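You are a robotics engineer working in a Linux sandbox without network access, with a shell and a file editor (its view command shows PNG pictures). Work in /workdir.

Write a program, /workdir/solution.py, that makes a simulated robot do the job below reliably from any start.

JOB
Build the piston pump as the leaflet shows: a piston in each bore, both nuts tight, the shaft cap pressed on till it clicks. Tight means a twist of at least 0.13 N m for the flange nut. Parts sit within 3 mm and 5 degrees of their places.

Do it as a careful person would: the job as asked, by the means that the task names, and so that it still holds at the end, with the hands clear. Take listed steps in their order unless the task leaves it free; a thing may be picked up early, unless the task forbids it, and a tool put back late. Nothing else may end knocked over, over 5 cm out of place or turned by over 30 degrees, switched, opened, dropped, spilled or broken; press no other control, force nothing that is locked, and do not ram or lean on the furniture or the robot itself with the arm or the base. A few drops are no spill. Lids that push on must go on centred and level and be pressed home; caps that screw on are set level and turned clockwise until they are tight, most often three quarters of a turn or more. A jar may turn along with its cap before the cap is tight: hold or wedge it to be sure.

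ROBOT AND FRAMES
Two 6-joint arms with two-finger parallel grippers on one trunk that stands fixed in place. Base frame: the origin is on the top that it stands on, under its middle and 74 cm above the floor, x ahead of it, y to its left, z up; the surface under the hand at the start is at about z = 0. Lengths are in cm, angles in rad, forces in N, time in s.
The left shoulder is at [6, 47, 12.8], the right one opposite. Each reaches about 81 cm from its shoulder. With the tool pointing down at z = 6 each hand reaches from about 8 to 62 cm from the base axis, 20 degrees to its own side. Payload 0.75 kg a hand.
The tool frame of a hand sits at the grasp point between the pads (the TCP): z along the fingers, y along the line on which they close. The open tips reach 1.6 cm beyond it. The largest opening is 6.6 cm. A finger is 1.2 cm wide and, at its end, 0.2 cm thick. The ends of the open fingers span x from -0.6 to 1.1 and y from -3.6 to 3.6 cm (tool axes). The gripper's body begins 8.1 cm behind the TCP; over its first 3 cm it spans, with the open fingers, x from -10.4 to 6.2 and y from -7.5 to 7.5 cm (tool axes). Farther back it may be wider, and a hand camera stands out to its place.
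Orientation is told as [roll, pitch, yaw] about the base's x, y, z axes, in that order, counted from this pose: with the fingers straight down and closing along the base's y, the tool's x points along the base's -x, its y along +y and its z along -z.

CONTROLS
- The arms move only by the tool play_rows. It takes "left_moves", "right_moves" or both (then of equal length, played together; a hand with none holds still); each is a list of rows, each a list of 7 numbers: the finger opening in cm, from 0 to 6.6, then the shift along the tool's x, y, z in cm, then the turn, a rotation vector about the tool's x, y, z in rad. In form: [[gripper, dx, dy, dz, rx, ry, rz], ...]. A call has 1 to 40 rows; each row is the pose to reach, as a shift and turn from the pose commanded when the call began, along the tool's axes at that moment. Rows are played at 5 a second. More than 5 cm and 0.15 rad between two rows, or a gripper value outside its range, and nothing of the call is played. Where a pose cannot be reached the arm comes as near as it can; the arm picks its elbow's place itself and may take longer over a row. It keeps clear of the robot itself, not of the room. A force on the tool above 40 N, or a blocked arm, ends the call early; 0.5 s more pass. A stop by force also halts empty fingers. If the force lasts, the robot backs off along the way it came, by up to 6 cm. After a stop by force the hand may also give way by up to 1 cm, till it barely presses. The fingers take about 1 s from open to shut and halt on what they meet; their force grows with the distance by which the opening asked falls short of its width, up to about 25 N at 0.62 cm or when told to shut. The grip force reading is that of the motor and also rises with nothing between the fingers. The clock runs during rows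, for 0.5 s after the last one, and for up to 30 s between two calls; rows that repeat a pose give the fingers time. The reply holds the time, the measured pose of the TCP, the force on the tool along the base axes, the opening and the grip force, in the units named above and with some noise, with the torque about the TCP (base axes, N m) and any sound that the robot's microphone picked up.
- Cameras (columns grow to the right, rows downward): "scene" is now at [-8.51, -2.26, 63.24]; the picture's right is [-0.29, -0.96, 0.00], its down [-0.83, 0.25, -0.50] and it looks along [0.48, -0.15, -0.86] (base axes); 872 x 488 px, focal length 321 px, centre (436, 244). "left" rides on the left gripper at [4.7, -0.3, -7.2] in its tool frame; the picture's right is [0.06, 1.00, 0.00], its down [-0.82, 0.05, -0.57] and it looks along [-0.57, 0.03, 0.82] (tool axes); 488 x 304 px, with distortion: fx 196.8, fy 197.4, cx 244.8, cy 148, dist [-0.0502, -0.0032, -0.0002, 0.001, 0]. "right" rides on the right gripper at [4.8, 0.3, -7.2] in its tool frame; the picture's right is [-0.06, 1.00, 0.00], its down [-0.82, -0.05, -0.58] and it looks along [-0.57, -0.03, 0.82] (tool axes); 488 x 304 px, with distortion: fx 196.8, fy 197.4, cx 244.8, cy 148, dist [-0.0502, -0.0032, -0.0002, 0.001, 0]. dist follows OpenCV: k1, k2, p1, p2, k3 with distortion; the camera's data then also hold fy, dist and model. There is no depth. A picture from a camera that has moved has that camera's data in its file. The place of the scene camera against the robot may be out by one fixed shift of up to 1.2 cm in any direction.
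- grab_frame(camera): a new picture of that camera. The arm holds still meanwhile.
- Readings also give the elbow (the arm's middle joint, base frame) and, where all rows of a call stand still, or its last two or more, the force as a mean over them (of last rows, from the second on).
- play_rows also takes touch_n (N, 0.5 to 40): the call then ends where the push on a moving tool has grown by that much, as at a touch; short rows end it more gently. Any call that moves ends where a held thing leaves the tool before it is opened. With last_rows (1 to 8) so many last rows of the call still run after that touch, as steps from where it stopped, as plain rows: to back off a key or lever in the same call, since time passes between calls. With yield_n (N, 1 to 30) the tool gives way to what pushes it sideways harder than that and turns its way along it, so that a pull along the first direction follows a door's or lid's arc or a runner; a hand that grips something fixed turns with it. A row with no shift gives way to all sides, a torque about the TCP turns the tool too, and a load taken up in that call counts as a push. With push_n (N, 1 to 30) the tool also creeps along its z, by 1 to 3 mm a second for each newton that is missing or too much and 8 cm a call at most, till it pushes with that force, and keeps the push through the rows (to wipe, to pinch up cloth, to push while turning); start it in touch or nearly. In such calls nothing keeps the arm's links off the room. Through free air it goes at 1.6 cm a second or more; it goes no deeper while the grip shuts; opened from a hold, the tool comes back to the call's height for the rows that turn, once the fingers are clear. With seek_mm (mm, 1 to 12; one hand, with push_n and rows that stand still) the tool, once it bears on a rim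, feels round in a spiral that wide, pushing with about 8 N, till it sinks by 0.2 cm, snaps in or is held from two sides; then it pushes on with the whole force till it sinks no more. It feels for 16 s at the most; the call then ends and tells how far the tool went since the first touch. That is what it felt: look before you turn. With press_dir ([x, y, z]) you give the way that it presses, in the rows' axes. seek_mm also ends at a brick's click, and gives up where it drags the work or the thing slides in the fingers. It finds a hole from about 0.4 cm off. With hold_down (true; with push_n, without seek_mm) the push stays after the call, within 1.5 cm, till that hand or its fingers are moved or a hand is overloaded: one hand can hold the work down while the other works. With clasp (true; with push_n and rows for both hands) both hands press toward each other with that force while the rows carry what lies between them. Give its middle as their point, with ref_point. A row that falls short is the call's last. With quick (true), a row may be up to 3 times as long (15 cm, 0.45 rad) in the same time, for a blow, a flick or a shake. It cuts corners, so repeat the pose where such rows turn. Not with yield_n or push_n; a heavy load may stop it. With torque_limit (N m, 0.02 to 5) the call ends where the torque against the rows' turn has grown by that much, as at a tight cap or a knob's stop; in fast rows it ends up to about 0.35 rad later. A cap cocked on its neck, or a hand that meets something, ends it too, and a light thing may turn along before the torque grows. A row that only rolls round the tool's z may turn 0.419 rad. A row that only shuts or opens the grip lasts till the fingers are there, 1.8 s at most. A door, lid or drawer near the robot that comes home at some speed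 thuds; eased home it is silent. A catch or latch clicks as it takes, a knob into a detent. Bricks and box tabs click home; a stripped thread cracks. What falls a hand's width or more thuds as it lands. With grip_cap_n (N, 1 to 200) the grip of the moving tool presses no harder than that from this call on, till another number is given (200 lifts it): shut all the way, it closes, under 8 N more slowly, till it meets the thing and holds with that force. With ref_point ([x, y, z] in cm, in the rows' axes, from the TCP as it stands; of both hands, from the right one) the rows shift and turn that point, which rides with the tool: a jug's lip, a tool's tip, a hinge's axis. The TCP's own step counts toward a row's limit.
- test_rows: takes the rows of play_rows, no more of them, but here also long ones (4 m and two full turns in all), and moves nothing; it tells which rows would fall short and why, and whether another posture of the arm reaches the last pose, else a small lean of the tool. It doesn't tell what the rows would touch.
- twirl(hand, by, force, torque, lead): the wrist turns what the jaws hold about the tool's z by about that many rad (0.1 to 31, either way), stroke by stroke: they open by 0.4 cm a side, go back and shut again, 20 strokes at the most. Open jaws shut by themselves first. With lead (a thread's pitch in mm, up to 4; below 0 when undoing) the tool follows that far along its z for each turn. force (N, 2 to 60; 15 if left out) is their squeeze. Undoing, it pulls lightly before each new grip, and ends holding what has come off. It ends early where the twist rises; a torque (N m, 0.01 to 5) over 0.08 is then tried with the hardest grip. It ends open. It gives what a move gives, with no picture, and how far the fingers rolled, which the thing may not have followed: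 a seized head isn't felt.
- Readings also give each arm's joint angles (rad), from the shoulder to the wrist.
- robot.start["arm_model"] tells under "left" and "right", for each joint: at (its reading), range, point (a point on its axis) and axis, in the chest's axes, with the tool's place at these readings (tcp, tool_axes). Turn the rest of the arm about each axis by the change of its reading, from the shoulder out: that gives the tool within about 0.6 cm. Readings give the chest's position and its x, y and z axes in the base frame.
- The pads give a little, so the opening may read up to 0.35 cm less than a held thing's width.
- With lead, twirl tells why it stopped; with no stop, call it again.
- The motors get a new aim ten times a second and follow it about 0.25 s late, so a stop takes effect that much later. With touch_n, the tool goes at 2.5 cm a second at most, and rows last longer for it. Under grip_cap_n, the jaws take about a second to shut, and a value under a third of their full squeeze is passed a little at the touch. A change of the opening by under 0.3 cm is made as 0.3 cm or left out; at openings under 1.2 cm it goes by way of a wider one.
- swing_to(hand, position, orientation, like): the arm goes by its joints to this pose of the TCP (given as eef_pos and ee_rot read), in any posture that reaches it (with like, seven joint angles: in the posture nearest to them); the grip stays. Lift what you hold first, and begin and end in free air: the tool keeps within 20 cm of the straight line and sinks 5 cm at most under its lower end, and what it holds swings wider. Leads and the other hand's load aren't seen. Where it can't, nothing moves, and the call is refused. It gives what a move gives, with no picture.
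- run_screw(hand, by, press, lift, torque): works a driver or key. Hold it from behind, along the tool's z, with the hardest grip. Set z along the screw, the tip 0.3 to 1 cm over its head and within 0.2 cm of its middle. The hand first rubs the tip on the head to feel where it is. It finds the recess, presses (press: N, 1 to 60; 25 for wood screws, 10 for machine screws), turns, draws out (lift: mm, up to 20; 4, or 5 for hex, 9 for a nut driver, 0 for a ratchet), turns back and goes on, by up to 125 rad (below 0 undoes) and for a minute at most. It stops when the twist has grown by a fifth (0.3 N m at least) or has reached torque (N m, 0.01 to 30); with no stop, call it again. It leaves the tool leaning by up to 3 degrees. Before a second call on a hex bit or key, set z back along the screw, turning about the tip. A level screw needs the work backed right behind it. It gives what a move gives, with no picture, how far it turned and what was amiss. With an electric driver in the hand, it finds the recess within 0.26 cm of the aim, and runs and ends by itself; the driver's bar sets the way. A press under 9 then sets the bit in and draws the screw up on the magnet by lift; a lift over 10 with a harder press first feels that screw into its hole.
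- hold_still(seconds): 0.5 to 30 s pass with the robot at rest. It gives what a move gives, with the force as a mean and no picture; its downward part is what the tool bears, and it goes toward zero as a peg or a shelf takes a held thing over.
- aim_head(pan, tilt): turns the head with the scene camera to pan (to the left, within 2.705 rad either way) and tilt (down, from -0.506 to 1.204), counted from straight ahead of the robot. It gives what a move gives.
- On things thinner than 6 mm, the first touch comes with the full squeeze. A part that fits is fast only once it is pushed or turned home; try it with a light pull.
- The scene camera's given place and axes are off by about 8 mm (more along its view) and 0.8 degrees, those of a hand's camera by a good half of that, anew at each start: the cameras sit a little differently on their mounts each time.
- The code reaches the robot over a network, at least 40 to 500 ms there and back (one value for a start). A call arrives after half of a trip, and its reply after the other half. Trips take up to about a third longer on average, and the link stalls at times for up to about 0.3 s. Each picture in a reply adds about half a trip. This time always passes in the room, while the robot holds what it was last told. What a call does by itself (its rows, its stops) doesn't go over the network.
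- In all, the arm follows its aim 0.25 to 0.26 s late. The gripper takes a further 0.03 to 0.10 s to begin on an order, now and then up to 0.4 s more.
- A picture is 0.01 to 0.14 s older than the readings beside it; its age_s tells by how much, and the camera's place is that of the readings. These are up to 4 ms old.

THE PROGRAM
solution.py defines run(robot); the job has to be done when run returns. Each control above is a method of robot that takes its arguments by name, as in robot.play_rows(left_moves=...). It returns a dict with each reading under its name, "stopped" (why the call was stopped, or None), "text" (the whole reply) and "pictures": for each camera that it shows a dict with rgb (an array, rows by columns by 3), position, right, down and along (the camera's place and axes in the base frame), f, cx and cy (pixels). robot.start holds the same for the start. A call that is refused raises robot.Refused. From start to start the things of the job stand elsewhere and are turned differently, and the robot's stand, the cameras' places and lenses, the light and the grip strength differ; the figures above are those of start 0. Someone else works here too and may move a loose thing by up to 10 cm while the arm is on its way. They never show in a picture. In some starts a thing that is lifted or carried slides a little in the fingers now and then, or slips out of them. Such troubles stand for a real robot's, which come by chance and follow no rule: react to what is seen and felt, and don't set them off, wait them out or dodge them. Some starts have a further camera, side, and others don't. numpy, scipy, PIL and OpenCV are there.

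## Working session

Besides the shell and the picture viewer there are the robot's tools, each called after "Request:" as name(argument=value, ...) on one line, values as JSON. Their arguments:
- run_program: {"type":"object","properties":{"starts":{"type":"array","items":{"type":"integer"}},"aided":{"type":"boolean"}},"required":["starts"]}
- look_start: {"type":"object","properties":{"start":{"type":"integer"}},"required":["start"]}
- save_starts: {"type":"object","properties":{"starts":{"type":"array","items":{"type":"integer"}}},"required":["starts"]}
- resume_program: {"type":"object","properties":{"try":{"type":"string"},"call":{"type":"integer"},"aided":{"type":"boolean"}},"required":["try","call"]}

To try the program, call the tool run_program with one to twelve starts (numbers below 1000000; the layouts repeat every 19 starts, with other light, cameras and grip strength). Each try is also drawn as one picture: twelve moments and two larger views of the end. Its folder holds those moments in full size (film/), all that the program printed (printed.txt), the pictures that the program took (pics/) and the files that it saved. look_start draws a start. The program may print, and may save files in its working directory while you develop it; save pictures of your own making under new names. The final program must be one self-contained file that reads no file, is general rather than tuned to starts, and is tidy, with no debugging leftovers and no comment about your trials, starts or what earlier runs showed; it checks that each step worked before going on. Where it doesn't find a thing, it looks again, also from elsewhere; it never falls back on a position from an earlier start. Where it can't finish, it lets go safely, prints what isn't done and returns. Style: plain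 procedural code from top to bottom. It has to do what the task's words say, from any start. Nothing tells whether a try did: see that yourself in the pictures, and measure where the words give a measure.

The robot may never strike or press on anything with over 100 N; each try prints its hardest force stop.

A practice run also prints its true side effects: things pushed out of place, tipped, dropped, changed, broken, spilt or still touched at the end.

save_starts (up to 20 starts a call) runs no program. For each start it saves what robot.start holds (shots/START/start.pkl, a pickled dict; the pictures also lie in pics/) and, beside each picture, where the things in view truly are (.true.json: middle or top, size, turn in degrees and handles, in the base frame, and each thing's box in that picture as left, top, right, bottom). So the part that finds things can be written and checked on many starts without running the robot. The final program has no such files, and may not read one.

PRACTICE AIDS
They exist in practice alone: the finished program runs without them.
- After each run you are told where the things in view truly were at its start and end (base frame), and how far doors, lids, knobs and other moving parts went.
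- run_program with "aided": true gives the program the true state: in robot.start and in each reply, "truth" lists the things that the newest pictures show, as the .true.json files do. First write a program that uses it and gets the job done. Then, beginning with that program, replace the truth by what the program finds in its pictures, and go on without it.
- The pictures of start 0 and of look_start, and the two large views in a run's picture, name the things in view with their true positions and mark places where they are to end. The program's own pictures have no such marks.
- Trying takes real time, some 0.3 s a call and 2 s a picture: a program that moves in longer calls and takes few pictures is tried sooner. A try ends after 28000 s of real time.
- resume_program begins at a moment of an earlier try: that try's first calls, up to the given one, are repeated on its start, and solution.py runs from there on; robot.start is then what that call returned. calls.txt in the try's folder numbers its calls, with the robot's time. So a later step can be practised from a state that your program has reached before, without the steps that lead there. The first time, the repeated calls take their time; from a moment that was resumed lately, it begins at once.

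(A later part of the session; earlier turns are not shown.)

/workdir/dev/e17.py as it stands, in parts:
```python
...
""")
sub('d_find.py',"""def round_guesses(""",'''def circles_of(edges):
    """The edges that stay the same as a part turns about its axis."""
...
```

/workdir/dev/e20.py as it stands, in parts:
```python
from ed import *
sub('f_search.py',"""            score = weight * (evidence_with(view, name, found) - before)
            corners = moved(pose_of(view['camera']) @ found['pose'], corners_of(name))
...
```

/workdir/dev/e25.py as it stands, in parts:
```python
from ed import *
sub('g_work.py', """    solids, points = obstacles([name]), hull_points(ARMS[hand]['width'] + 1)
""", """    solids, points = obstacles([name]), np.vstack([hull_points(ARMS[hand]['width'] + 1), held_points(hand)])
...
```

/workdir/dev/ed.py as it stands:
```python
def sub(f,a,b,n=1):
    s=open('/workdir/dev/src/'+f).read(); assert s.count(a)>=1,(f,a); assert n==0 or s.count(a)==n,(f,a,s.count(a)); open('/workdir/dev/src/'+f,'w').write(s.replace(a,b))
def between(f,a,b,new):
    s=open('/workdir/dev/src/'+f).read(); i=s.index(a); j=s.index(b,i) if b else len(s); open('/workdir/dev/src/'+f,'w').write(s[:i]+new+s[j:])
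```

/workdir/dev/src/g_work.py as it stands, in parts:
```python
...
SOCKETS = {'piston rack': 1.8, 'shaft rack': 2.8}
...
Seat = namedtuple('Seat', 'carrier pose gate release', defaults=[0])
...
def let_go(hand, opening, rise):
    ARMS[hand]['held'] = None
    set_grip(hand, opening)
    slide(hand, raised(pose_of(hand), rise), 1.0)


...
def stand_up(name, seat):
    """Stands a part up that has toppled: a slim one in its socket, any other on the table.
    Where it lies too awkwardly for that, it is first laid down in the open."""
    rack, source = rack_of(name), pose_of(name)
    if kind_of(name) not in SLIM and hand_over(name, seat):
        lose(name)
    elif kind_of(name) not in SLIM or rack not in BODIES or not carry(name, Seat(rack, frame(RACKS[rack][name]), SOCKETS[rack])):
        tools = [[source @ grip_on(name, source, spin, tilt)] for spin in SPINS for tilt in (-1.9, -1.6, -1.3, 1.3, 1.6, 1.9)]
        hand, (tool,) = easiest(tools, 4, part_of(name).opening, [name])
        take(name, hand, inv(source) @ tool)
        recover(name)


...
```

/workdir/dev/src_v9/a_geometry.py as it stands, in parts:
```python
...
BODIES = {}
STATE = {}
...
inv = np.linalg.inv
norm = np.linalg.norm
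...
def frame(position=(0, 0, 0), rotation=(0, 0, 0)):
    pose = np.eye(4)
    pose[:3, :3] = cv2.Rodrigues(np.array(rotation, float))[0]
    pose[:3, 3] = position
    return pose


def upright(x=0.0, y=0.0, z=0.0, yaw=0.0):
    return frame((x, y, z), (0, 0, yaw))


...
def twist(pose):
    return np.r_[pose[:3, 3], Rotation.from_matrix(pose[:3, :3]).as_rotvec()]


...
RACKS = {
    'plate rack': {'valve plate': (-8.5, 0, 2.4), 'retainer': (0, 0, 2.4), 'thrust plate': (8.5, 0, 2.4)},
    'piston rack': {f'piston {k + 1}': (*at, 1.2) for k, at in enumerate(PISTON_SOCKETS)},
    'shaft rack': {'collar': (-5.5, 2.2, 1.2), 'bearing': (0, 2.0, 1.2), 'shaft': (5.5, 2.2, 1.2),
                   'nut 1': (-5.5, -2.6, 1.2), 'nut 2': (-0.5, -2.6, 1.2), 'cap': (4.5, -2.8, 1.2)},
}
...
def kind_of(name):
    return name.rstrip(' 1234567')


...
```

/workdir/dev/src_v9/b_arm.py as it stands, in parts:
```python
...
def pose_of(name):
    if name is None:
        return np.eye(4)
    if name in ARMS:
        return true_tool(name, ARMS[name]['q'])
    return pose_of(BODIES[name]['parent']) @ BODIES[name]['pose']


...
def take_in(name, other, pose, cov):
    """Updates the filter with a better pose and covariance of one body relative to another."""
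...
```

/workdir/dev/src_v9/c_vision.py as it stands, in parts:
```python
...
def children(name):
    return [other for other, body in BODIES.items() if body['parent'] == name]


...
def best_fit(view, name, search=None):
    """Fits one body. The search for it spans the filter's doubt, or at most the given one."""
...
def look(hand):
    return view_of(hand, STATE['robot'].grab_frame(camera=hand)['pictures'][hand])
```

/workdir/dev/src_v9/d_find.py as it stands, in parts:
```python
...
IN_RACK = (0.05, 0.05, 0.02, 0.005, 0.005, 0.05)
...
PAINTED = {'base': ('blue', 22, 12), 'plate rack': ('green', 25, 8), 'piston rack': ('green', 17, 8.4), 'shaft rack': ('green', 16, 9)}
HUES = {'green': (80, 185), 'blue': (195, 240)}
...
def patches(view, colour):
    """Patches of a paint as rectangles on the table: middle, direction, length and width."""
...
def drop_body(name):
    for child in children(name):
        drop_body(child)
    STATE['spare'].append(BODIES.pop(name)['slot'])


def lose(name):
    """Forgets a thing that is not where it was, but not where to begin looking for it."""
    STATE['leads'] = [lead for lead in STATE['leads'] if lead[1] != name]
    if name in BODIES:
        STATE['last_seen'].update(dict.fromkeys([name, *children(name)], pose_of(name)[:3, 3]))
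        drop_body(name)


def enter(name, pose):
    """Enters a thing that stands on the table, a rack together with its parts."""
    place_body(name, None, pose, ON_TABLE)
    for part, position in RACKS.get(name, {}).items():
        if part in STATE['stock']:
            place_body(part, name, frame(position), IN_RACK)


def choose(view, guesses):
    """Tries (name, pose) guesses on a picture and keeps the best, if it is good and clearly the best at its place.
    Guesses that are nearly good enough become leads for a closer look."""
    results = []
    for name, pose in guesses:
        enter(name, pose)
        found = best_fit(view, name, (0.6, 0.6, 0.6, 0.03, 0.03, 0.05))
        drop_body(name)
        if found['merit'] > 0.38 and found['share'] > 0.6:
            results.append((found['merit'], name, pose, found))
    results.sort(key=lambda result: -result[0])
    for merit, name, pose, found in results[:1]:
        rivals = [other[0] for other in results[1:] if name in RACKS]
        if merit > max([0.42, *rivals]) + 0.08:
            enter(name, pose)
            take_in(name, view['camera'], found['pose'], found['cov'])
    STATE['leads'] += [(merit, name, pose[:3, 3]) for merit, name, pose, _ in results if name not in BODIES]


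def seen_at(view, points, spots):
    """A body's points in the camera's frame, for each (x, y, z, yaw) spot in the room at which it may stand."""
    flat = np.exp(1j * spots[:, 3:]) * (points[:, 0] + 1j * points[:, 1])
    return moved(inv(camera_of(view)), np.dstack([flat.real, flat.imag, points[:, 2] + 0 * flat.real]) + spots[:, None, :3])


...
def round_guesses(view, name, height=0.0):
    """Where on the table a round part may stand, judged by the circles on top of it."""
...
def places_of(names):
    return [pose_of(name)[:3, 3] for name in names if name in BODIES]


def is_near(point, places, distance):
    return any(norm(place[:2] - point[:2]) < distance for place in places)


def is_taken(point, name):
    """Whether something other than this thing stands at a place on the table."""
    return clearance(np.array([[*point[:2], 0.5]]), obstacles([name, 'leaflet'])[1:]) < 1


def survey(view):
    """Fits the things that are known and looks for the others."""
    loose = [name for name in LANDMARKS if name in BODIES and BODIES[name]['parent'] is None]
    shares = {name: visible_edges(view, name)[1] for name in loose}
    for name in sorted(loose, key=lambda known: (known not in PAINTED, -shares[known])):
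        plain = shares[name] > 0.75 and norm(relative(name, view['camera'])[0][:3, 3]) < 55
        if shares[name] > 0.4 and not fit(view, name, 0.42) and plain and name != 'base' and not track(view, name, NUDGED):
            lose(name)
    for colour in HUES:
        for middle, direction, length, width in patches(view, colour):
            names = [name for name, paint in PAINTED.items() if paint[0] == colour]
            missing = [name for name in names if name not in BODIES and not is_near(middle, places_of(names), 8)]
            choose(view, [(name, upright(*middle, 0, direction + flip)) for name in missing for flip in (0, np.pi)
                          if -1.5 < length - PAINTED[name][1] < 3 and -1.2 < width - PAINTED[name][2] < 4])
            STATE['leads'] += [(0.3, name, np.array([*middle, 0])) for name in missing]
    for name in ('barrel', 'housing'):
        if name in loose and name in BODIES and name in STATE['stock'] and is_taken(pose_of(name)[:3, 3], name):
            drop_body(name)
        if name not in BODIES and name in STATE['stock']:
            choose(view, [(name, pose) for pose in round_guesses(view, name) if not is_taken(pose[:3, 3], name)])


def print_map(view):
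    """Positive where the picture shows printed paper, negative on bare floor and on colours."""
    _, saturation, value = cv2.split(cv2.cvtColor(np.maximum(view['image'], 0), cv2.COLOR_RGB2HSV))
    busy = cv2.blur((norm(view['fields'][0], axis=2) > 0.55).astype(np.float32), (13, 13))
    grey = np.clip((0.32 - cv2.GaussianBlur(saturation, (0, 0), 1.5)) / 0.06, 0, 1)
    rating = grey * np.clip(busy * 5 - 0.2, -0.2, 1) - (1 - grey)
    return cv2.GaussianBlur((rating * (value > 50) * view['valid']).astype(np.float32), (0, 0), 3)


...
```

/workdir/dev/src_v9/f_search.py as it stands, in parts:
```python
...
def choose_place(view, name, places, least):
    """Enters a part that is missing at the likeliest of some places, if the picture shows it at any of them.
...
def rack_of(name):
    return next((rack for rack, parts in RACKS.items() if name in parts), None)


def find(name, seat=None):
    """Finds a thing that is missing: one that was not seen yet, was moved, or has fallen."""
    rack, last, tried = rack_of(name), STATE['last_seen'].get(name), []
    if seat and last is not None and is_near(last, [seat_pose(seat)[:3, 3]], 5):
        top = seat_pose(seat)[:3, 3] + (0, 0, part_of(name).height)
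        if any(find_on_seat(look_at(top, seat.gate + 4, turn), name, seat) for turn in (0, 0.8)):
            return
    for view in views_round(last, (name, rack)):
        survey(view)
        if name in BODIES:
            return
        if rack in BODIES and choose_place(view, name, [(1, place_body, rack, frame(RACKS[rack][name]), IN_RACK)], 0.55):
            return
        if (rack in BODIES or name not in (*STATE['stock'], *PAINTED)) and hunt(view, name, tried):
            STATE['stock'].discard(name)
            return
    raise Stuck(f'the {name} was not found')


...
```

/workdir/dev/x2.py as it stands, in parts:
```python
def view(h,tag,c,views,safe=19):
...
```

```bash
cd /workdir/dev; cat > e26.py <<'E'
from ed import *
between('d_find.py', "def choose(view, guesses):", "def seen_at(", '''def choose(view, guesses):
    """Tries (name, pose) guesses on a picture and keeps the best, if it is good and clearly the best at its place.
    Guesses that are nearly good enough become leads for a closer look."""
    results = []
    for name, pose in guesses:
        enter(name, pose)
        found = best_fit(view, name, (0.6, 0.6, 0.6, 0.03, 0.03, 0.05))
        drop_body(name)
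        if found['merit'] > 0.38 and found['share'] > 0.6:
            results.append((found['merit'], name, pose, found))
    results.sort(key=lambda result: -result[0])
    for merit, name, pose, found in results[:1]:
        rivals = [other[0] for other in results if name in RACKS and norm(twist(inv(found['pose']) @ other[3]['pose'])) > 1.5]
        if merit > max([0.42, *rivals]) + 0.08:
            enter(name, pose)
            take_in(name, view['camera'], found['pose'], found['cov'])
    STATE['leads'] += [(merit, name, pose[:3, 3]) for merit, name, pose, _ in results if name not in BODIES]


''')
between('d_find.py', "    for colour in HUES:\n        for middle", "def print_map(", '''    for colour in HUES:
        for middle, direction, length, width in patches(view, colour):
            names = [name for name, paint in PAINTED.items() if paint[0] == colour]
            missing = [name for name in names if name not in BODIES and not is_near(middle, places_of(names), 8)]
            # From above, the retainer on its rack looks like the barrel.
            if missing and 'barrel' in STATE['stock'] and is_near(middle, places_of(['barrel']), 5):
                drop_body('barrel')
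            choose(view, [(name, upright(*middle, 0, direction + flip) @ upright(shift))
                          for name in missing for flip in (0, np.pi) for shift in (-2, 0, 2)
                          if -1.5 < length - PAINTED[name][1] < 3 and -1.2 < width - PAINTED[name][2] < 4])
            STATE['leads'] += [(0.3, name, np.array([*middle, 0])) for name in missing]
    for name in ('barrel', 'housing'):
        if name in loose and name in BODIES and name in STATE['stock'] and is_taken(pose_of(name)[:3, 3], name):
            drop_body(name)
        if name not in BODIES and name in STATE['stock']:
            choose(view, [(name, pose) for pose in round_guesses(view, name) if not is_taken(pose[:3, 3], name)])


''')
sub('f_search.py', """        if rack in BODIES and choose_place(view, name, [(1, place_body, rack, frame(RACKS[rack][name]), IN_RACK)], 0.55):
            return
""", """        if rack in BODIES and choose_place(view, name, [(1, place_body, rack, pose, IN_RACK) for pose in vacancies(name)], 0.55):
            return
""")
sub('f_search.py', """def find(name, seat=None):""", """def vacancies(name):
    \"\"\"The places on a part's rack that are made for its kind and are not known to be taken.\"\"\"
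    rack = rack_of(name)
    taken = [BODIES[other]['pose'][:3, 3] for other in children(rack)]
    return [frame(position) for other, position in RACKS[rack].items()
            if kind_of(other) == kind_of(name) and not is_near(np.array(position), taken, 1)]


def find(name, seat=None):""")
sub('g_work.py', "Seat(rack, frame(RACKS[rack][name]), SOCKETS[rack])", "Seat(rack, vacancies(name)[0], SOCKETS[rack])")
sub('g_work.py', """    lose(name)
    let_go(hand, max(""", """    lose(name)
    if name in STATE['stock'] and rack_of(name):
        STATE['stock'].discard(name)
        lose(rack_of(name))
    let_go(hand, max(""")
E
PYTHONPATH=. python3 e26.py; python3 und.py; cat /tmp/redo.log; ./tr.sh 060_start24 676 740 'ev|base|barrel|housing|retainer|shaft |plate rack|LOSE|left|right' | grep -v "^ dive" | head -90
```

```text
unused ['fit_pistons', 'run']
long [791, 1389, 1516, 1725, 1879]
Stopped, because the plate rack was not found. Not done: valve plate, barrel, collar, retainer, piston in bore 1, piston in bore 6, piston in bore 2, piston in bore 5, piston in bore 7, piston in bore 3, shaft, thrust plate, bearing, housing, nuts, cap
060_start19 [80] 81 36
 travel 677 right [ 32. -47. 36.] miss [0.03 0. 0.04] t 1162.3
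 travel 678 left [ 18.62 -13.91 14.05] miss [-0.06 -0.09 -0.05] t 1168.4
 look 679 left
 fit nut 2 0.82/1.00 [-0.02 -0.01 0.04 0. 0. 0. ]
 fit nut 2 0.82/1.00 [-0.02 -0.01 0.04 0. 0. 0. ]
 travel 680 left [ 18.07 -17.3 7.43] miss [-0.12 0.03 -0.3 ] t 1170.3
 look 682 left
 fit nut 2 0.75/1.00 [-0.01 0. 0.01 0. -0. 0. ]
 fit nut 2 0.76/1.00 [-0.07 -0.04 0.06 0. 0. 0.01]
 grip 684 0 -> width 2.05 force 24.3
!! MISHAP nut 2 ['install', 'carry', 'take'] [ 18.02 -17.62 1.2 ]
== checkpoint mishap684 call 684 t 1175.8 cpu 80
 grip 685 3.25 -> width 3.23 force 0.2
 slide 686 [ 17.81 -17.43 7.13]
 LOOK AT [ 18.02 -17.62 0. ] 24 0
 travel 688 left [32. 47. 36.] miss [-0.55 -0.25 0.4 ] t 1186.4
 travel 689 right [ 14.61 -25.95 24. ] miss [ 0.05 -0.07 -0.14] t 1189.8
 look 690 right
 fit piston rack 0.50/0.46 [-0.09 0.15 -0.17 0. -0. -0. ]
 fit nut 2 0.48/1.00 [ 0.12 0.2 -0.01 -0. 0. 0.01]
 LOOK AT [ 18.43 -17.23 0.88] 8 0
 travel 691 right [ 17.27 -20. 8.88] miss [-0.11 -0.01 -0.03] t 1193.9
 look 692 right
 fit nut 2 0.27/1.00 [ 0.01 0.13 0.05 0.3 -0.05 0.15]
 fit nut 2 0.62/1.00 [-0.13 -0.03 0.07 0. 0.01 0.12]
 fit nut 2 0.73/0.63 [ 0.35 -0.46 0.99 -0.18 -0.24 -0.08]
 fit nut 2 0.62/1.00 [ 0.43 -0.35 0.2 -0.21 -0.34 -0.03]
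 fit nut 2 0.46/0.71 [ 1.08 -0. -0.76 0. -0.13 0. ]
 fit nut 2 0.43/1.00 [-0.27 -0.02 -0.56 -0.12 -0.3 0.31]
 fit nut 2 0.59/1.00 [ 0.15 0.08 -1.87 -0.2 -0.36 0.05]
 fit nut 2 0.73/0.61 [-0.77 -0.14 1.07 0.03 -0.09 -0.12]
 fit nut 2 0.65/1.00 [-0.33 -0.14 0.41 -0. 0.01 0.1 ]
 fit nut 2 0.65/1.00 [ 0.62 0.31 -1.34 -0.01 0.03 0.1 ]
 LOOK AT [ 18.43 -17.23 0.88] 8 0.9
 travel 693 right [ 19.88 -19.85 8.88] miss [0.01 0.08 0.06] t 1199.6
 look 694 right
 fit nut 2 0.55/1.00 [-0.02 -0.01 0.05 -0. -0.01 -0. ]
 fit nut 2 0.62/1.00 [-0.05 -0.17 0.33 -0.02 -0.03 -0.05]
!! FOUND nut 2 None [ 18.24 -17.68 1.1 -0. -0. 0.76]
TAKE nut 2 left tilt 0.60 [ 18.24 -17.68 1.1 ]
 travel 695 right [ 32. -47. 36.] miss [ 0.08 -0.06 0.1 ] t 1206.8
 travel 696 left [ 19.33 -14.04 14.05] miss [-0. -0.13 -0.27] t 1212.9
 look 697 left
 fit nut 2 0.70/1.00 [-0.09 -0.01 0.2 0. -0. -0.03]
 fit nut 2 0.75/1.00 [-0.12 -0.02 0.16 0. -0. -0.11]
 travel 698 left [ 18.35 -17.46 7.38] miss [ 0. 0.05 -0.49] t 1214.6
 look 700 left
 fit nut 2 0.76/1.00 [ 0.05 0.09 0.19 0. 0. -0.01]
 fit nut 2 0.78/1.00 [ 0.07 0.11 0.21 0.01 -0. -0.07]
 grip 702 0 -> width 1.62 force 23.7
 slide 703 [ 18.35 -17.35 7.01]
 look 704 left
 fit nut 2 0.57/0.88 [-0.16 -0.07 0.21 0.01 -0.04 -0.03]
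 fit nut 2 0.62/0.88 [-0.16 -0.07 0.21 0.01 -0.03 -0.03]
 fit nut 2 0.74/0.88 [-0.54 -0.29 0.03 -0.01 -0.01 -0.06]
 hold True [-0.23 -0.02 -2.07 0.78 0.21 2.46]
PUT nut 2 base [-6.8 0. 5.2 -0. -0. -3.14]
 travel 705 left [27.91 12.71 11.84] miss [ 0.02 0.09 -0.04] t 1228.8
 look 706 left
 fit nut 2 0.85/0.73 [-0.02 -0.01 -0.01 0. 0. -0.01]
 fit nut 2 0.86/0.73 [-0.02 -0.01 -0.01 0. 0. -0.01]
 fit nut 2 0.86/0.73 [-0.04 -0.01 -0.02 0.01 0.01 -0.02]
 hold True [-0.22 -0.02 -2.09 0.77 0.22 2.45]
 look 708 left
 fit nut 2 0.85/0.73 [ 0.01 0.01 0. 0. 0. -0.01]
 fit nut 2 0.86/0.73 [ 0.01 0.01 0.01 0. 0. -0.01]
 fit nut 2 0.87/0.73 [ 0.03 0.03 0.01 0. -0. -0.01]
 hold True [-0.22 -0.02 -2.08 0.77 0.23 2.45]
 lower 717 [27.84 12.66 8.87] lag [ 0.7 -0.7 7.9] [-5.8, 13.2, 19.2]
!! STOPPED 718 stopped in row 5 (left hand): the force on the tool passed its limit at 46 N (the readings
 lower 718 [27.9 12.68 8.9 ] lag [ 1. -0.2 12.3] [-2.8, 4.6, 4.7]
 pushed 718 left 0.97 [ 1. -0.3 9.7]
 look 719 left
 fit nut 2 0.70/0.73 [ 0.05 0.03 0.01 0.05 -0.07 0. ]
 fit nut 2 0.72/0.73 [ 0.06 0.04 0.01 0.05 -0.08 0. ]
 fit nut 2 0.79/0.73 [ 0.11 0.07 0.02 0.06 -0.09 0. ]
 hold True [-0.27 -0.02 -2.04 0.88 0.26 2.42]
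 slide 720 [28.06 12.59 10.39]
 look 722 left
 fit nut 2 0.82/0.73 [ 0.02 0.01 -0. 0. -0. 0. ]
 fit nut 2 0.82/0.73 [ 0.01 0.01 -0. 0.01 0. 0. ]
 fit nut 2 0.82/0.73 [0.02 0.02 0. 0.01 0. 0. ]
 hold True [-0.29 -0.02 -2.03 0.88 0.26 2.42]
 lower 728 [27.64 12.91 7.99] lag [-0.8 -0.8 1.4] [-9.6, 14.7, 15.2]
 lower 729 [27.65 12.91 7.99] lag [-1.3 -1.3 4.2] [-17.6, 23.4, 15.0]
 lower 730 [27.63 12.91 7.96] lag [-1.2 -1.5 6.9] [-15.7, 23.1, 27.7]
!! STOPPED 731 stopped in row 4 (left hand): the force on the tool passed its limit at 43 N (the readings
 lower 731 [27.65 12.93 7.99] lag [-1.3 -1.2 9.9] [-1.8, 4.5, 5.1]
 pushed 731 left 0.15 [-0.7 -0.7 1.5]
 look 732 left
```

```bash
cd /workdir/dev; ls; wc -l src/*.py; cat /tmp/redo.log | tail -20; ps aux | grep redo | head
```

```text
V0.pkl
V1.pkl
V2.pkl
V3.pkl
crop.py
d1.py
d10.py
d2.py
d3.py
d4.py
d5.py
d6.py
d7.py
d8.py
d9.py
dl.py
e1.py
e10.py
e11.py
e12.py
e13.py
e14.py
e15.py
e16.py
e17.py
e18.py
e19.py
e2.py
e20.py
e21.py
e22.py
e23.py
e24.py
e25.py
e26.py
e3.py
ed.py
f1.py
f2.py
h1.py
h2.py
harness.py
holds.py
ins.py
k1.py
k2.py
k3.py
k4.py
k5.py
kin.py
lib.py
mc.py
mk.sh
mont.py
o1.py
o2.py
o3.py
o4.py
o5.py
o6.py
o7.py
off.py
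p.json
p1.py
p10.py
p11.py
p12.py
p13.py
p14.py
p15.py
p16.py
p17.py
p18.py
p19.py
p2.py
p20.py
p21.py
p3.py
p4.py
p5.py
p6.py
p7.py
p8.py
p9.py
pd.py
pw.py
q1.py
q2.py
q3.py
q4.py
q5.py
q6.py
r1.py
r2.py
r3.py
r4.py
r5.py
r6.py
r7.py
r8.py
r9.py
redo.py
replay.py
res.py
rot.py
s1.py
s2.py
s3.py
s4.py
src
src_v1
src_v2
src_v3
src_v4
src_v5
src_v6
src_v7
src_v8
src_v9
t1.py
t10.py
t11.py
t2.py
t20.py
t3.py
t4.py
t5.py
t6.py
tr.sh
und.py
x1.py
x2.py
x3.py
x4.py
xlib.py
  228 src/a_geometry.py
  309 src/b_arm.py
  246 src/c_vision.py
  214 src/d_find.py
  290 src/e_plan.py
  289 src/f_search.py
  323 src/g_work.py
  160 src/h_special.py
   53 src/i_main.py
 2112 total
Stopped, because the plate rack was not found. Not done: valve plate, barrel, collar, retainer, piston in bore 1, piston in bore 6, piston in bore 2, piston in bore 5, piston in bore 7, piston in bore 3, shaft, thrust plate, bearing, housing, nuts, cap
060_start19 [80] 81 36
Stopped, because the piston 1 was not found. Not done: piston in bore 1, piston in bore 6, piston in bore 2, piston in bore 5, piston in bore 7, piston in bore 3, shaft, thrust plate, bearing, housing, nuts, cap
060_start22 [189] 190 74
Stopped, because the shaft does not go home. Not done: shaft, thrust plate, bearing, housing, nuts, cap
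060_start26 [487] 488 134
agent    12968  0.0  0.0   3528  2364 ?        S    01:42   0:00 xargs -P2 -n1 python3 redo.py src_v9
agent    13072  0.0  0.0   4320  2668 ?        S    01:43   0:00 grep redo
```

```bash
cd /workdir/dev; cat src/a_geometry.py src/b_arm.py
```

```text
"""Assembles the piston pump with two arms and their hand cameras.

Every thing has an edge model. Fitting these models to the pictures feeds one Kalman filter, which holds the poses
of the things together with the errors of the arms and cameras. Lengths are in cm, angles in rad.
"""
from collections import namedtuple

import cv2
import numpy as np
from scipy.spatial.transform import Rotation

HANDS = ('left', 'right')
ARMS = {}
BODIES = {}
STATE = {}
TURN = 2 * np.pi
inv = np.linalg.inv
norm = np.linalg.norm


class Mishap(Exception):
    """The part that it names is not where it should be, and has to be found again."""


class Stuck(Exception):
    """The job cannot go on."""


# ---------------------------------------------------------------- poses

def frame(position=(0, 0, 0), rotation=(0, 0, 0)):
    pose = np.eye(4)
    pose[:3, :3] = cv2.Rodrigues(np.array(rotation, float))[0]
    pose[:3, 3] = position
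    return pose


def upright(x=0.0, y=0.0, z=0.0, yaw=0.0):
    return frame((x, y, z), (0, 0, yaw))


def raised(pose, height):
    return upright(z=height) @ pose


def twist(pose):
    return np.r_[pose[:3, 3], Rotation.from_matrix(pose[:3, :3]).as_rotvec()]


def adjoint(pose):
    turn = pose[:3, :3]
    return np.block([[turn, np.cross(pose[:3, 3], turn.T).T], [np.zeros((3, 3)), turn]])


def moved(pose, points):
    return points @ pose[:3, :3].T + pose[:3, 3]


def carried(pose, edges):
    return np.c_[moved(pose, edges[:, :3]), edges[:, 3:] @ pose[:3, :3].T]


def yaw_of(pose):
    return np.arctan2(pose[1, 0], pose[0, 0])


def lean_of(pose):
    return np.arccos(np.clip(pose[2, 2], -1, 1))


def levelled(pose):
    return upright(*pose[:3, 3], yaw_of(pose))


def wrapped(angle, period=TURN):
    return (angle + period / 2) % period - period / 2


def polar(radius, angle):
    return radius * np.cos(angle), radius * np.sin(angle)


# ---------------------------------------------------------------- shapes
# A shape is a list of pieces: ('edge', points with tangents), ('wall', an upright cylinder whose outline depends
# on the view) and ('solid', the faces of a convex volume, which hides edges and is kept clear of).

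FACES = 22


def ring(radius, z, x=0.0, y=0.0, start=0.0, end=TURN):
    count = int(np.clip(max(radius, 1.3) * (end - start) / 0.3, 6, 44))
    angle = start + (end - start) * (np.arange(count) + 0.5) / count
    cos, sin = np.cos(angle), np.sin(angle)
    return [('edge', np.c_[x + radius * cos, y + radius * sin, z + 0 * cos, -sin, cos, 0 * cos])]


def line(first, last, spacing=0.6):
    first, span = np.array(first, float), np.subtract(last, first)
    count = int(np.clip(norm(span) / spacing, 3, 28))
    share = (np.arange(count)[:, None] + 0.5) / count
    return [('edge', np.c_[first + share * span, np.tile(span / norm(span), (count, 1))])]


def outline(corners, z):
    return [piece for k in range(len(corners)) for piece in line((*corners[k - 1], z), (*corners[k], z))]


def solid(faces):
    faces = np.array(faces, float)
    return [('solid', np.resize(faces / norm(faces[:, :3], axis=1, keepdims=True), (FACES, 4)))]


def prism(angles, reaches, bottom, top, x=0.0, y=0.0):
    cos, sin = np.cos(angles), np.sin(angles)
    return solid([*np.c_[cos, sin, 0 * cos, reaches + x * cos + y * sin], (0, 0, 1, top), (0, 0, -1, -bottom)])


def cuboid(length, width, bottom, top, x=0.0, y=0.0):
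    return prism(np.arange(4) * TURN / 4, np.array([length, width, length, width]) / 2, bottom, top, x, y)


def block(length, width, bottom, top, x=0.0, y=0.0):
    corners = [(x + a * length / 2, y + b * width / 2) for a, b in ((-1, -1), (1, -1), (1, 1), (-1, 1))]
    return outline(corners, top) + cuboid(length, width, bottom, top, x, y)


def rod(radius, bottom, top, x=0.0, y=0.0):
    return [('wall', (x, y, radius, bottom, top))] + prism(np.arange(20) * TURN / 20, radius * 0.99, bottom, top, x, y)


def disc(radius, bottom, top, x=0.0, y=0.0):
    return rod(radius, bottom, top, x, y) + ring(radius, top, x, y) + ring(radius, bottom, x, y)


def seven_holes(radius, z):
    return [piece for k in range(7) for piece in ring(radius, z, *polar(BORE_CIRCLE, k * TURN / 7))]


def flange(bottom, top):
    bend = np.arccos((4.0 - 1.6) / STUD)
    pieces = []
    for z in (bottom, top):
        for side, base in ((1, 0.0), (-1, np.pi)):
            pieces += ring(1.6, z, side * STUD, 0, base - bend, base + bend)
            pieces += ring(4.0, z, 0, 0, base + bend, base + np.pi - bend)
            for flank in (base + bend, base - bend):
                x, y = polar(1.6, flank)
                pieces += line((*polar(4.0, flank), z), (side * STUD + x, y, z))
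    half = np.array([-bend, -0.8, -0.4, 0, 0.4, 0.8, bend, 1.45, 1.69])
    angles = np.r_[half, half + np.pi]
    return pieces + prism(angles, np.maximum(4.0, STUD * np.abs(np.cos(angles)) + 1.6) - 0.03, bottom, top)


def fingers(opening):
    pieces = []
    for side in (1, -1):
        y = opening / 2
        pieces += line((0.915, side * (y + 0.299), 1.4), (1.505, side * (y + 1.616), -1.6), 0.22)
        pieces += line((0.0, side * (y - 0.009), 1.628), (0.75, side * (y + 0.007), 1.66), 0.15)
        pieces += line((-0.195, side * (y + 0.019), 1.4), (-2.318, side * (y + 0.605), -4.4), 0.22)
        pieces += solid([(0, 0, 1, 1.6), (0, 0, -1, 7.0), (1, 0, 0.197, 1.17), (-1, 0, 0.366, 0.69),
                         (0, -side, -0.101, -y - 0.18), (0, side, 0.439, y + 0.89)])
        pieces += cuboid(2.6, 2.5, -7.0, -2.6, 1.3, side * (y + 1.7))
    return pieces


STUD = 6.8
BORE_CIRCLE = 2.1
PISTON_SOCKETS = [(-6, -2), (-2, -2), (2, -2), (6, -2), (-4, 2), (0, 2), (4, 2)]
HEXAGON = [polar(0.98, (k + 0.5) * TURN / 6) for k in range(6)]
SHAPES = {
    'base': block(22, 12, 0, 1.2) + flange(1.2, 4.0) + rod(0.79, 4.0, 5.5) + ring(0.66, 5.6)
    + [piece for x in (-1, 1) for piece in rod(0.49, 4.0, 6.9, x * STUD) + ring(0.41, 7.0, x * STUD)
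       + cuboid(1.5, 2.0, 1.2, 2.8, x * 2.1, -4.2) + ring(0.75, 1.3, x * 10, 5) + ring(0.75, 1.3, x * 10, -5)],
    'plate rack': block(25, 8, 0, 1.2) + [piece for x in (-8.5, 0, 8.5) for piece in rod(1.3, 1.2, 2.4, x)[1:]],
    'piston rack': block(17, 8.4, 0, 1.2) + [piece for at in PISTON_SOCKETS for piece in block(2.4, 2.4, 1.2, 3, *at)],
    'shaft rack': block(16, 9, 0, 1.2) + block(3.2, 3.2, 1.2, 4, 5.5, 2.2),
    'valve plate': disc(2.88, 0, 0.6) + ring(0.91, 0.6)
    + [piece for r in (1.83, 2.36) for a in (0, np.pi) for piece in ring(r, 0.6, start=a + 0.5, end=a + 2.6)],
    'barrel': disc(2.88, 0, 3.97) + rod(1.0, 4, 5) + ring(1.0, 5) + ring(0.87, 5) + seven_holes(0.6, 3.97),
    'collar': disc(1.49, 0, 0.9) + rod(1.25, 0.9, 1.4) + ring(1.25, 1.4) + ring(1.09, 1.4),
    'retainer': disc(2.88, 0, 0.4) + ring(1.325, 0.4) + seven_holes(0.61, 0.4),
    'piston': disc(0.79, 4.27, 4.7) + rod(0.52, 3.5, 4.27) + ring(0.48, 3.45) + disc(0.545, 0.03, 3.04),
    'shaft': rod(0.79, 0.1, 10.7) + ring(0.72, 10.78) + ring(0.75, 0.05),
    'thrust plate': disc(2.88, 0, 0.6) + ring(0.91, 0.6),
    'bearing': disc(1.74, 0, 1.1) + ring(0.87, 1.1) + ring(1.12, 1.1) + ring(1.43, 1.1),
    'housing': flange(0, 1.2) + disc(3.58, 1.2, 7.8) + disc(2.39, 7.8, 9.8) + ring(0.95, 9.8)
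    + ring(0.54, 1.2, STUD) + ring(0.54, 1.2, -STUD),
    'nut': rod(1.09, 0, 0.2) + ring(1.09, 0.2) + ring(0.5, 1.4) + prism(np.arange(6) * TURN / 6, 0.84, 0, 1.4)
    + outline(HEXAGON, 1.4) + [piece for corner in HEXAGON for piece in line((*corner, 0.3), (*corner, 1.3))],
    'cap': disc(1.09, 0, 1.9),
    'leaflet': [piece for x in (-21, 21) for piece in line((x, 0, 0), (x, 15.3, 26.4), 1.5)]
    + line((-21, 0, 0.1), (21, 0, 0.1), 1.5) + line((-21, 15.3, 26.4), (21, 15.3, 26.4), 1.5)
    + solid([(1, 0, 0, 21), (-1, 0, 0, 21), (0, 0, -1, 0), (0, 0, 1, 26.5), (0, -26.4, 15.3, 0), (0, 26.5, 3.7, 511)]),
}
# The flanks of lying steel mirror the table, so that it looks slimmer than it is.
SLIM = {'piston': rod(0.33, 0.03, 3.1) + ring(0.33, 0.03) + rod(0.5, 3.5, 4.27) + rod(0.76, 4.27, 4.7) + ring(0.76, 4.7),
        'shaft': disc(0.47, 0.1, 10.7)}
RACKS = {
    'plate rack': {'valve plate': (-8.5, 0, 2.4), 'retainer': (0, 0, 2.4), 'thrust plate': (8.5, 0, 2.4)},
    'piston rack': {f'piston {k + 1}': (*at, 1.2) for k, at in enumerate(PISTON_SOCKETS)},
    'shaft rack': {'collar': (-5.5, 2.2, 1.2), 'bearing': (0, 2.0, 1.2), 'shaft': (5.5, 2.2, 1.2),
                   'nut 1': (-5.5, -2.6, 1.2), 'nut 2': (-0.5, -2.6, 1.2), 'cap': (4.5, -2.8, 1.2)},
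}
# A part's width between the pads, the height at which they pinch it, how far the fingertips reach past that, the
# opening to come with, its own height, and how many turned poses of it look the same.
Part = namedtuple('Part', 'width pinch depth opening height symmetry')
ROUND = 42
PARTS = {'valve plate': Part(5.76, 0.35, 0.25, 6.6, 0.6, 2), 'barrel': Part(5.76, 3.1, 0.9, 6.6, 5.0, 7),
         'collar': Part(2.98, 0.6, 0.35, 4.0, 1.4, ROUND), 'retainer': Part(5.76, 0.2, 0.4, 6.6, 0.4, 7),
         'piston': Part(1.38, 4.48, 1.25, 3.0, 4.7, ROUND), 'shaft': Part(1.58, 7.4, 1.1, 2.8, 10.8, ROUND),
         'thrust plate': Part(5.76, 0.3, 0.4, 6.6, 0.6, ROUND), 'bearing': Part(3.48, 0.65, 0.4, 4.5, 1.1, ROUND),
         'housing': Part(4.78, 9.0, 0.8, 6.2, 9.8, 2), 'nut': Part(1.68, 0.9, 0.5, 2.8, 1.4, 6),
         'cap': Part(2.18, 1.3, 0.7, 3.2, 1.9, ROUND)}


def kind_of(name):
    return name.rstrip(' 1234567')


def part_of(name):
    return PARTS[kind_of(name)]


def pieces_of(shape, kind):
    return [data for sort, data in shape if sort == kind]


# ---------------------------------------------------------------- arm geometry

LOWEST = np.array([-2.95, -1.70, 0.10, -2.95, 0.15, -2.92])
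HIGHEST = np.array([2.95, 1.17, 3.00, 2.95, 2.15, 2.92])
POINTING_DOWN = np.diag([-1.0, 1.0, -1.0, 1.0])


def about_y(angle):
    cos, sin = np.cos(angle), np.sin(angle)
    return np.array([[cos, 0, sin], [0, 1, 0], [-sin, 0, cos]])


def about_z(angle):
    cos, sin = np.cos(angle), np.sin(angle)
    return np.array([[cos, -sin, 0], [sin, cos, 0], [0, 0, 1]])


def links(hand, q):
    """The tool's pose at these joint angles, with a point on each joint's axis and the axes."""
    upper = about_z(q[0]) @ about_y(q[1])
    fore = upper @ about_y(q[2]) @ about_z(q[3])
    tool = np.eye(4)
    tool[:3, :3] = fore @ about_y(q[4]) @ about_z(q[5])
    shoulder = ARMS[hand]['shoulder']
    elbow = shoulder + upper @ (6, 0, 30)
    wrist = elbow + 30 * fore[:, 2]
    tool[:3, 3] = wrist + 20 * tool[:3, 2]
    return (tool, np.array([shoulder, shoulder, elbow, wrist, wrist, wrist]),
            np.array([(0, 0, 1), upper[:, 1], upper[:, 1], fore[:, 2], fore[:, 1], tool[:3, 2]]))


def joints_for(hand, tool):
    wrist = tool[:3, 3] - 20 * tool[:3, 2] - ARMS[hand]['shoulder']
    upper, crank = np.hypot(6, 30), np.arctan2(6, 30)
    bend = np.arccos(np.clip((wrist @ wrist - upper ** 2 - 900) / (60 * upper), -1, 1))
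    waist = np.arctan2(wrist[1], wrist[0])
    rise = np.arctan2(np.hypot(*wrist[:2]), wrist[2]) - np.arctan2(30 * np.sin(bend), upper + 30 * np.cos(bend))
    rest = (about_z(waist) @ about_y(rise + bend)).T @ tool[:3, :3]
    return np.array([waist, rise - crank, bend + crank, np.arctan2(rest[1, 2], rest[0, 2]),
                     np.arccos(np.clip(rest[2, 2], -1, 1)), np.arctan2(rest[2, 1], -rest[2, 0])])


def in_range(q, margin=0.0):
    return bool(np.all(q > LOWEST + margin) and np.all(q < HIGHEST - margin) and q[2] > 0.45 + margin)


def error_terms(q):
    """How the eight error parameters (six offsets, and the sag of shoulder and elbow) show in the joints."""
    terms = np.eye(6, 8)
    terms[2, 7] = np.sin(q[1] + q[2]) - 0.8
    terms[1, 6] = np.sin(q[1] + 0.2) + 0.6 * terms[2, 7] - 0.4
    return terms


def true_tool(hand, q):
    """Where the tool truly is when the motors read q."""
    arm = ARMS[hand]
    tool = links(hand, q + error_terms(q) @ arm['errors'][:8])[0]
    return frame(arm['errors'][8:11]) @ tool @ frame(arm['errors'][11:14], arm['errors'][14:])


def motor_angles(hand, tool):
    """What the motors must read for the tool to be truly at this pose."""
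    errors = ARMS[hand]['errors']
    q = joints_for(hand, frame(-errors[8:11]) @ tool @ inv(frame(errors[11:14], errors[14:])))
    return q - error_terms(q) @ errors[:8]


def tool_pose(position, heading, tilt=0.0):
    """The tool at a position, its camera looking along the heading, its fingers tilted that way from straight down."""
    return upright(*position, heading) @ frame(rotation=(0, -tilt, 0)) @ POINTING_DOWN


def bearing_from(hand, point):
    shoulder = ARMS[hand]['shoulder']
    return np.arctan2(point[1] - shoulder[1], point[0] - shoulder[0])


def range_from(hand, point):
    return norm(point[:2] - ARMS[hand]['shoulder'][:2])


# ---------------------------------------------------------------- the filter

SLOT = 6
DRIFT = np.array([0.06, 0.06, 0.06, 0.003, 0.003, 0.003])
ARM_DOUBT = np.r_[0.015, 0.015, 0.015, 0.03, 0.03, 0.03, 0.008, 0.008, 0.6, 0.6, 0.6, DRIFT]
MOUNT_DOUBT = (0.3, 0.3, 0.55, 0.006, 0.006, 0.006)
MOUNTS = {'left': frame((4.76, -0.28, -7.15), (-0.4898, -0.4619, 1.4594)),
          'right': frame((4.76, 0.29, -7.15), (-0.4686, -0.4981, 1.5740))}


def new_slot(size):
    used = len(STATE['cov'])
    STATE['cov'] = np.pad(STATE['cov'], (0, size))
    return slice(used, used + size)


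def forget(slot, doubt):
    STATE['cov'][slot, :] = 0
    STATE['cov'][:, slot] = 0
    STATE['cov'][slot, slot] = np.diag(np.square(doubt))


def about(pose, doubt):
    """A doubt that is given in a frame which is placed relative to a body."""
    return adjoint(pose) * doubt


def loosen(name, doubt):
    slot, spread = BODIES[name]['slot'], np.diag(doubt) if np.ndim(doubt) == 1 else doubt
    STATE['cov'][slot, slot] += spread @ spread.T


def place_body(name, parent, pose, doubt):
    """Enters a body, or enters it anew, at a pose relative to its parent: another body, a hand or the room (None)."""
    slot = BODIES[name]['slot'] if name in BODIES else STATE['spare'].pop() if STATE['spare'] else new_slot(SLOT)
    BODIES[name] = {'parent': parent, 'pose': pose, 'slot': slot}
    forget(slot, doubt)


def pose_of(name):
    if name is None:
        return np.eye(4)
    if name in ARMS:
        return true_tool(name, ARMS[name]['q'])
    return pose_of(BODIES[name]['parent']) @ BODIES[name]['pose']


def sensitivity(name):
    """How a body's pose in the room changes with the filter's state."""
    if name is None:
        return np.zeros((6, len(STATE['cov'])))
    if name in BODIES:
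        result = sensitivity(BODIES[name]['parent'])
        result[:, BODIES[name]['slot']] += adjoint(pose_of(name))
        return result
    arm = ARMS[name]
    terms = error_terms(arm['q'])
    _, points, axes = links(name, arm['q'] + terms @ arm['errors'][:8])
    result = sensitivity(None)
    result[:, arm['slot']] = np.c_[np.c_[np.cross(points, axes), axes].T @ terms, np.eye(6, 3), adjoint(pose_of(name))]
    return result


def relative(name, other):
    """A body's pose as seen from another, how that changes with the state, and its covariance."""
    pose = pose_of(name)
    change = adjoint(inv(pose)) @ (sensitivity(name) - sensitivity(other))
    return inv(pose_of(other)) @ pose, change, change @ STATE['cov'] @ change.T + 1e-9 * np.eye(6)


def take_in(name, other, pose, cov):
    """Updates the filter with a better pose and covariance of one body relative to another."""
    _, change, prior = relative(name, other)
    gain = STATE['cov'] @ change.T @ inv(prior)
    for _ in range(3):
        step = gain @ twist(inv(pose_of(name)) @ pose_of(other) @ pose)
        for arm in ARMS.values():
            arm['errors'] = arm['errors'] + step[arm['slot']]
        for body in BODIES.values():
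            body['pose'] = body['pose'] @ frame(step[body['slot']][:3], step[body['slot']][3:])
    result = STATE['cov'] - gain @ (prior - cov) @ gain.T
    STATE['cov'] = (result + result.T) / 2


def let_drift(hand, keep):
    """The part of an arm's error that its model does not explain fades and is renewed as the arm moves."""
    arm = ARMS[hand]
    slot = slice(arm['slot'].stop - SLOT, arm['slot'].stop)
    arm['errors'][-SLOT:] *= keep
    STATE['cov'][slot, :] *= keep
    STATE['cov'][:, slot] *= keep
    STATE['cov'][slot, slot] += np.diag((1 - keep ** 2) * DRIFT ** 2)


def read_tool(reply, hand):
    turn = Rotation.from_euler('xyz', reply[hand + '_ee_rot']).as_rotvec()
    return frame(reply[hand + '_eef_pos'], turn) @ POINTING_DOWN


def note(reply):
    for hand, arm in ARMS.items():
        q = joints_for(hand, read_tool(reply, hand))
        let_drift(hand, np.exp(-0.002 - norm(q - arm['q']) / 0.5))
        arm['q'], arm['width'] = q, reply[hand + '_width']
    sounds = reply['text'].partition('heard:')[2]
    STATE['clicks'] += 'click' in sounds or 'snap' in sounds
    return reply


def begin(robot):
    start = robot.start
    BODIES.clear()
    STATE.update(robot=robot, cov=np.zeros((0, 0)), spare=[], clicks=0, busy=None, last_seen={}, leads=[],
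                 stock={'barrel', 'housing', *(part for parts in RACKS.values() for part in parts)})
    for hand in HANDS:
        arm = ARMS[hand] = {'shoulder': np.round(np.add(start['chest position'], start['arm_model'][hand]['point'][1]), 1),
                            'errors': np.zeros(len(ARM_DOUBT)), 'slot': new_slot(len(ARM_DOUBT)), 'trims': {},
                            'width': start[hand + '_width'], 'opening': OPEN, 'held': None, 'in step': False}
        tool = read_tool(start, hand)
        arm['q'] = arm['command'] = joints_for(hand, tool)
        arm['camera shift'] = start['pictures'][hand]['position'] - (tool @ MOUNTS[hand])[:3, 3]
        forget(arm['slot'], ARM_DOUBT)
        place_body(hand + ' camera', hand, MOUNTS[hand], MOUNT_DOUBT)
        place_body(hand + ' fingers', hand, np.eye(4), np.full(6, 1e-4))


# ---------------------------------------------------------------- moving

OPEN = 6.6
# How far a command has to lead its joint to lower or to raise the angle, and how that grows with the arm's reach.
LEAD = np.array([[-4, -32, -14, -4, -5, -4], [4, -2, 1, 4, 6, 4]]) / 1000
LEAD_PER_CM = np.array([[0, -0.85, 0, 0, 0, 0], [0, -0.4, 0, 0, 0, 0]]) / 1000
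ROWS_PER_CALL = 28


def rows_through(hand, commands, openings):
    """Pairs of opening and joint command, with steps that are too long for a row split up."""
    steps, last = [], ARMS[hand]['command']
    for opening, q in zip(openings, commands):
        change = twist(inv(links(hand, last)[0]) @ links(hand, q)[0])
        longest_turn = 0.4 if np.array_equal(q[:5], last[:5]) else 0.135
        count = 1 + int(max(norm(change[:3]) / 4.5, norm(change[3:]) / longest_turn))
        steps += [(opening, between) for between in np.linspace(last, q, count + 1)[1:]]
        last = q
    return steps


def has_let_slip(hand):
    arm = ARMS[hand]
    return arm['held'] and arm['width'] < part_of(arm['held']).width - 0.7


def send(hand, commands, openings=(), **options):
    """Plays joint commands as rows. The first rows may have openings of their own; the others have the arm's."""
    arm = ARMS[hand]
    steps = rows_through(hand, commands, [*openings] + [arm['opening']] * len(commands))
    while True:
        batch, steps = steps[:ROWS_PER_CALL], steps[ROWS_PER_CALL:]
        back = inv(links(hand, arm['command'])[0])
        rows = [[float(opening), *twist(back @ links(hand, q)[0]).tolist()] for opening, q in batch]
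        reply = note(STATE['robot'].play_rows(**{hand + '_moves': rows}, **options))
        arm['command'] = arm['q'] if reply['stopped'] else batch[-1][1]
        arm['in step'] &= not reply['stopped']
        if has_let_slip(hand):
            raise Mishap(arm['held'])
        if reply['stopped'] or not steps:
            return reply


def leads(hand, q):
    """The leads that lower, hold and raise each joint's angle in this posture."""
    lower, higher = LEAD + LEAD_PER_CM * (range_from(hand, links(hand, q)[1][3]) - 35)
    return np.array([lower, (lower + higher) / 2, higher])


def follow(hand, path, trim=0.0, **options):
    """Runs through joint angles, with each command leading its joint by what friction takes in that direction."""
    rest, way, commands = ARMS[hand]['q'], np.ones(6, int), []
    for q in path:
        going = np.abs(q - rest) > 0.0008
        way, rest = np.where(going, 2 * (q > rest), way), np.where(going, q, rest)
        commands.append(q + leads(hand, q)[way, np.arange(6)] + trim)
    return send(hand, commands, **options)


def timed(hand, path, speed):
    """Resamples a dense joint path into rows of at most that many cm, easing in and out."""
    tools = [links(hand, q)[0] for q in path]
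    steps = np.array([twist(inv(a) @ b) for a, b in zip(tools, tools[1:])])
    lengths = np.maximum(norm(steps[:, :3], axis=1) / speed, norm(steps[:, 3:], axis=1) / 0.095)
    along = np.r_[0, np.cumsum(lengths + 1e-9)]
    count = int(np.ceil(along[-1] + min(1.4, along[-1] * 0.7)))
    pace = np.minimum(1, 0.45 * np.minimum(np.arange(count) + 1, np.arange(count, 0, -1)))
    marks = np.cumsum(pace) / pace.sum() * along[-1]
    return np.array([np.interp(marks, along, column) for column in np.transpose(path)]).T


def straight(hand, first, last):
    """Joint angles along a straight line between two true poses of the tool."""
    change = twist(inv(first) @ last)
    count = 2 + int(max(norm(change[:3]), norm(change[3:]) * 15))
    return [motor_angles(hand, first @ frame(change[:3] * k, change[3:] * k)) for k in np.linspace(0, 1, count)]


def slide(hand, tool, speed=2.0):
    return follow(hand, timed(hand, straight(hand, pose_of(hand), tool), speed))


def set_grip(hand, opening):
    ARMS[hand]['opening'] = opening
    return send(hand, [ARMS[hand]['command']] * 2)


def get_in_step(hand):
    """Rows count from the commanded pose, which is known only roughly after a stop. A swing sets it exactly."""
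    arm = ARMS[hand]
    q = np.clip(arm['q'], LOWEST, HIGHEST) - (0, 0.02, 0, 0, 0, 0)
    goal = links(hand, q)[0] @ POINTING_DOWN
    try:
        reply = note(STATE['robot'].swing_to(
            hand=hand, position=goal[:3, 3].tolist(), like=np.insert(q, 2, 0).tolist(),
            orientation=Rotation.from_matrix(goal[:3, :3]).as_euler('xyz').tolist()))
    except STATE['robot'].Refused:
        return
    arm['command'], arm['in step'] = arm['q'] if reply['stopped'] else q, not reply['stopped']
```

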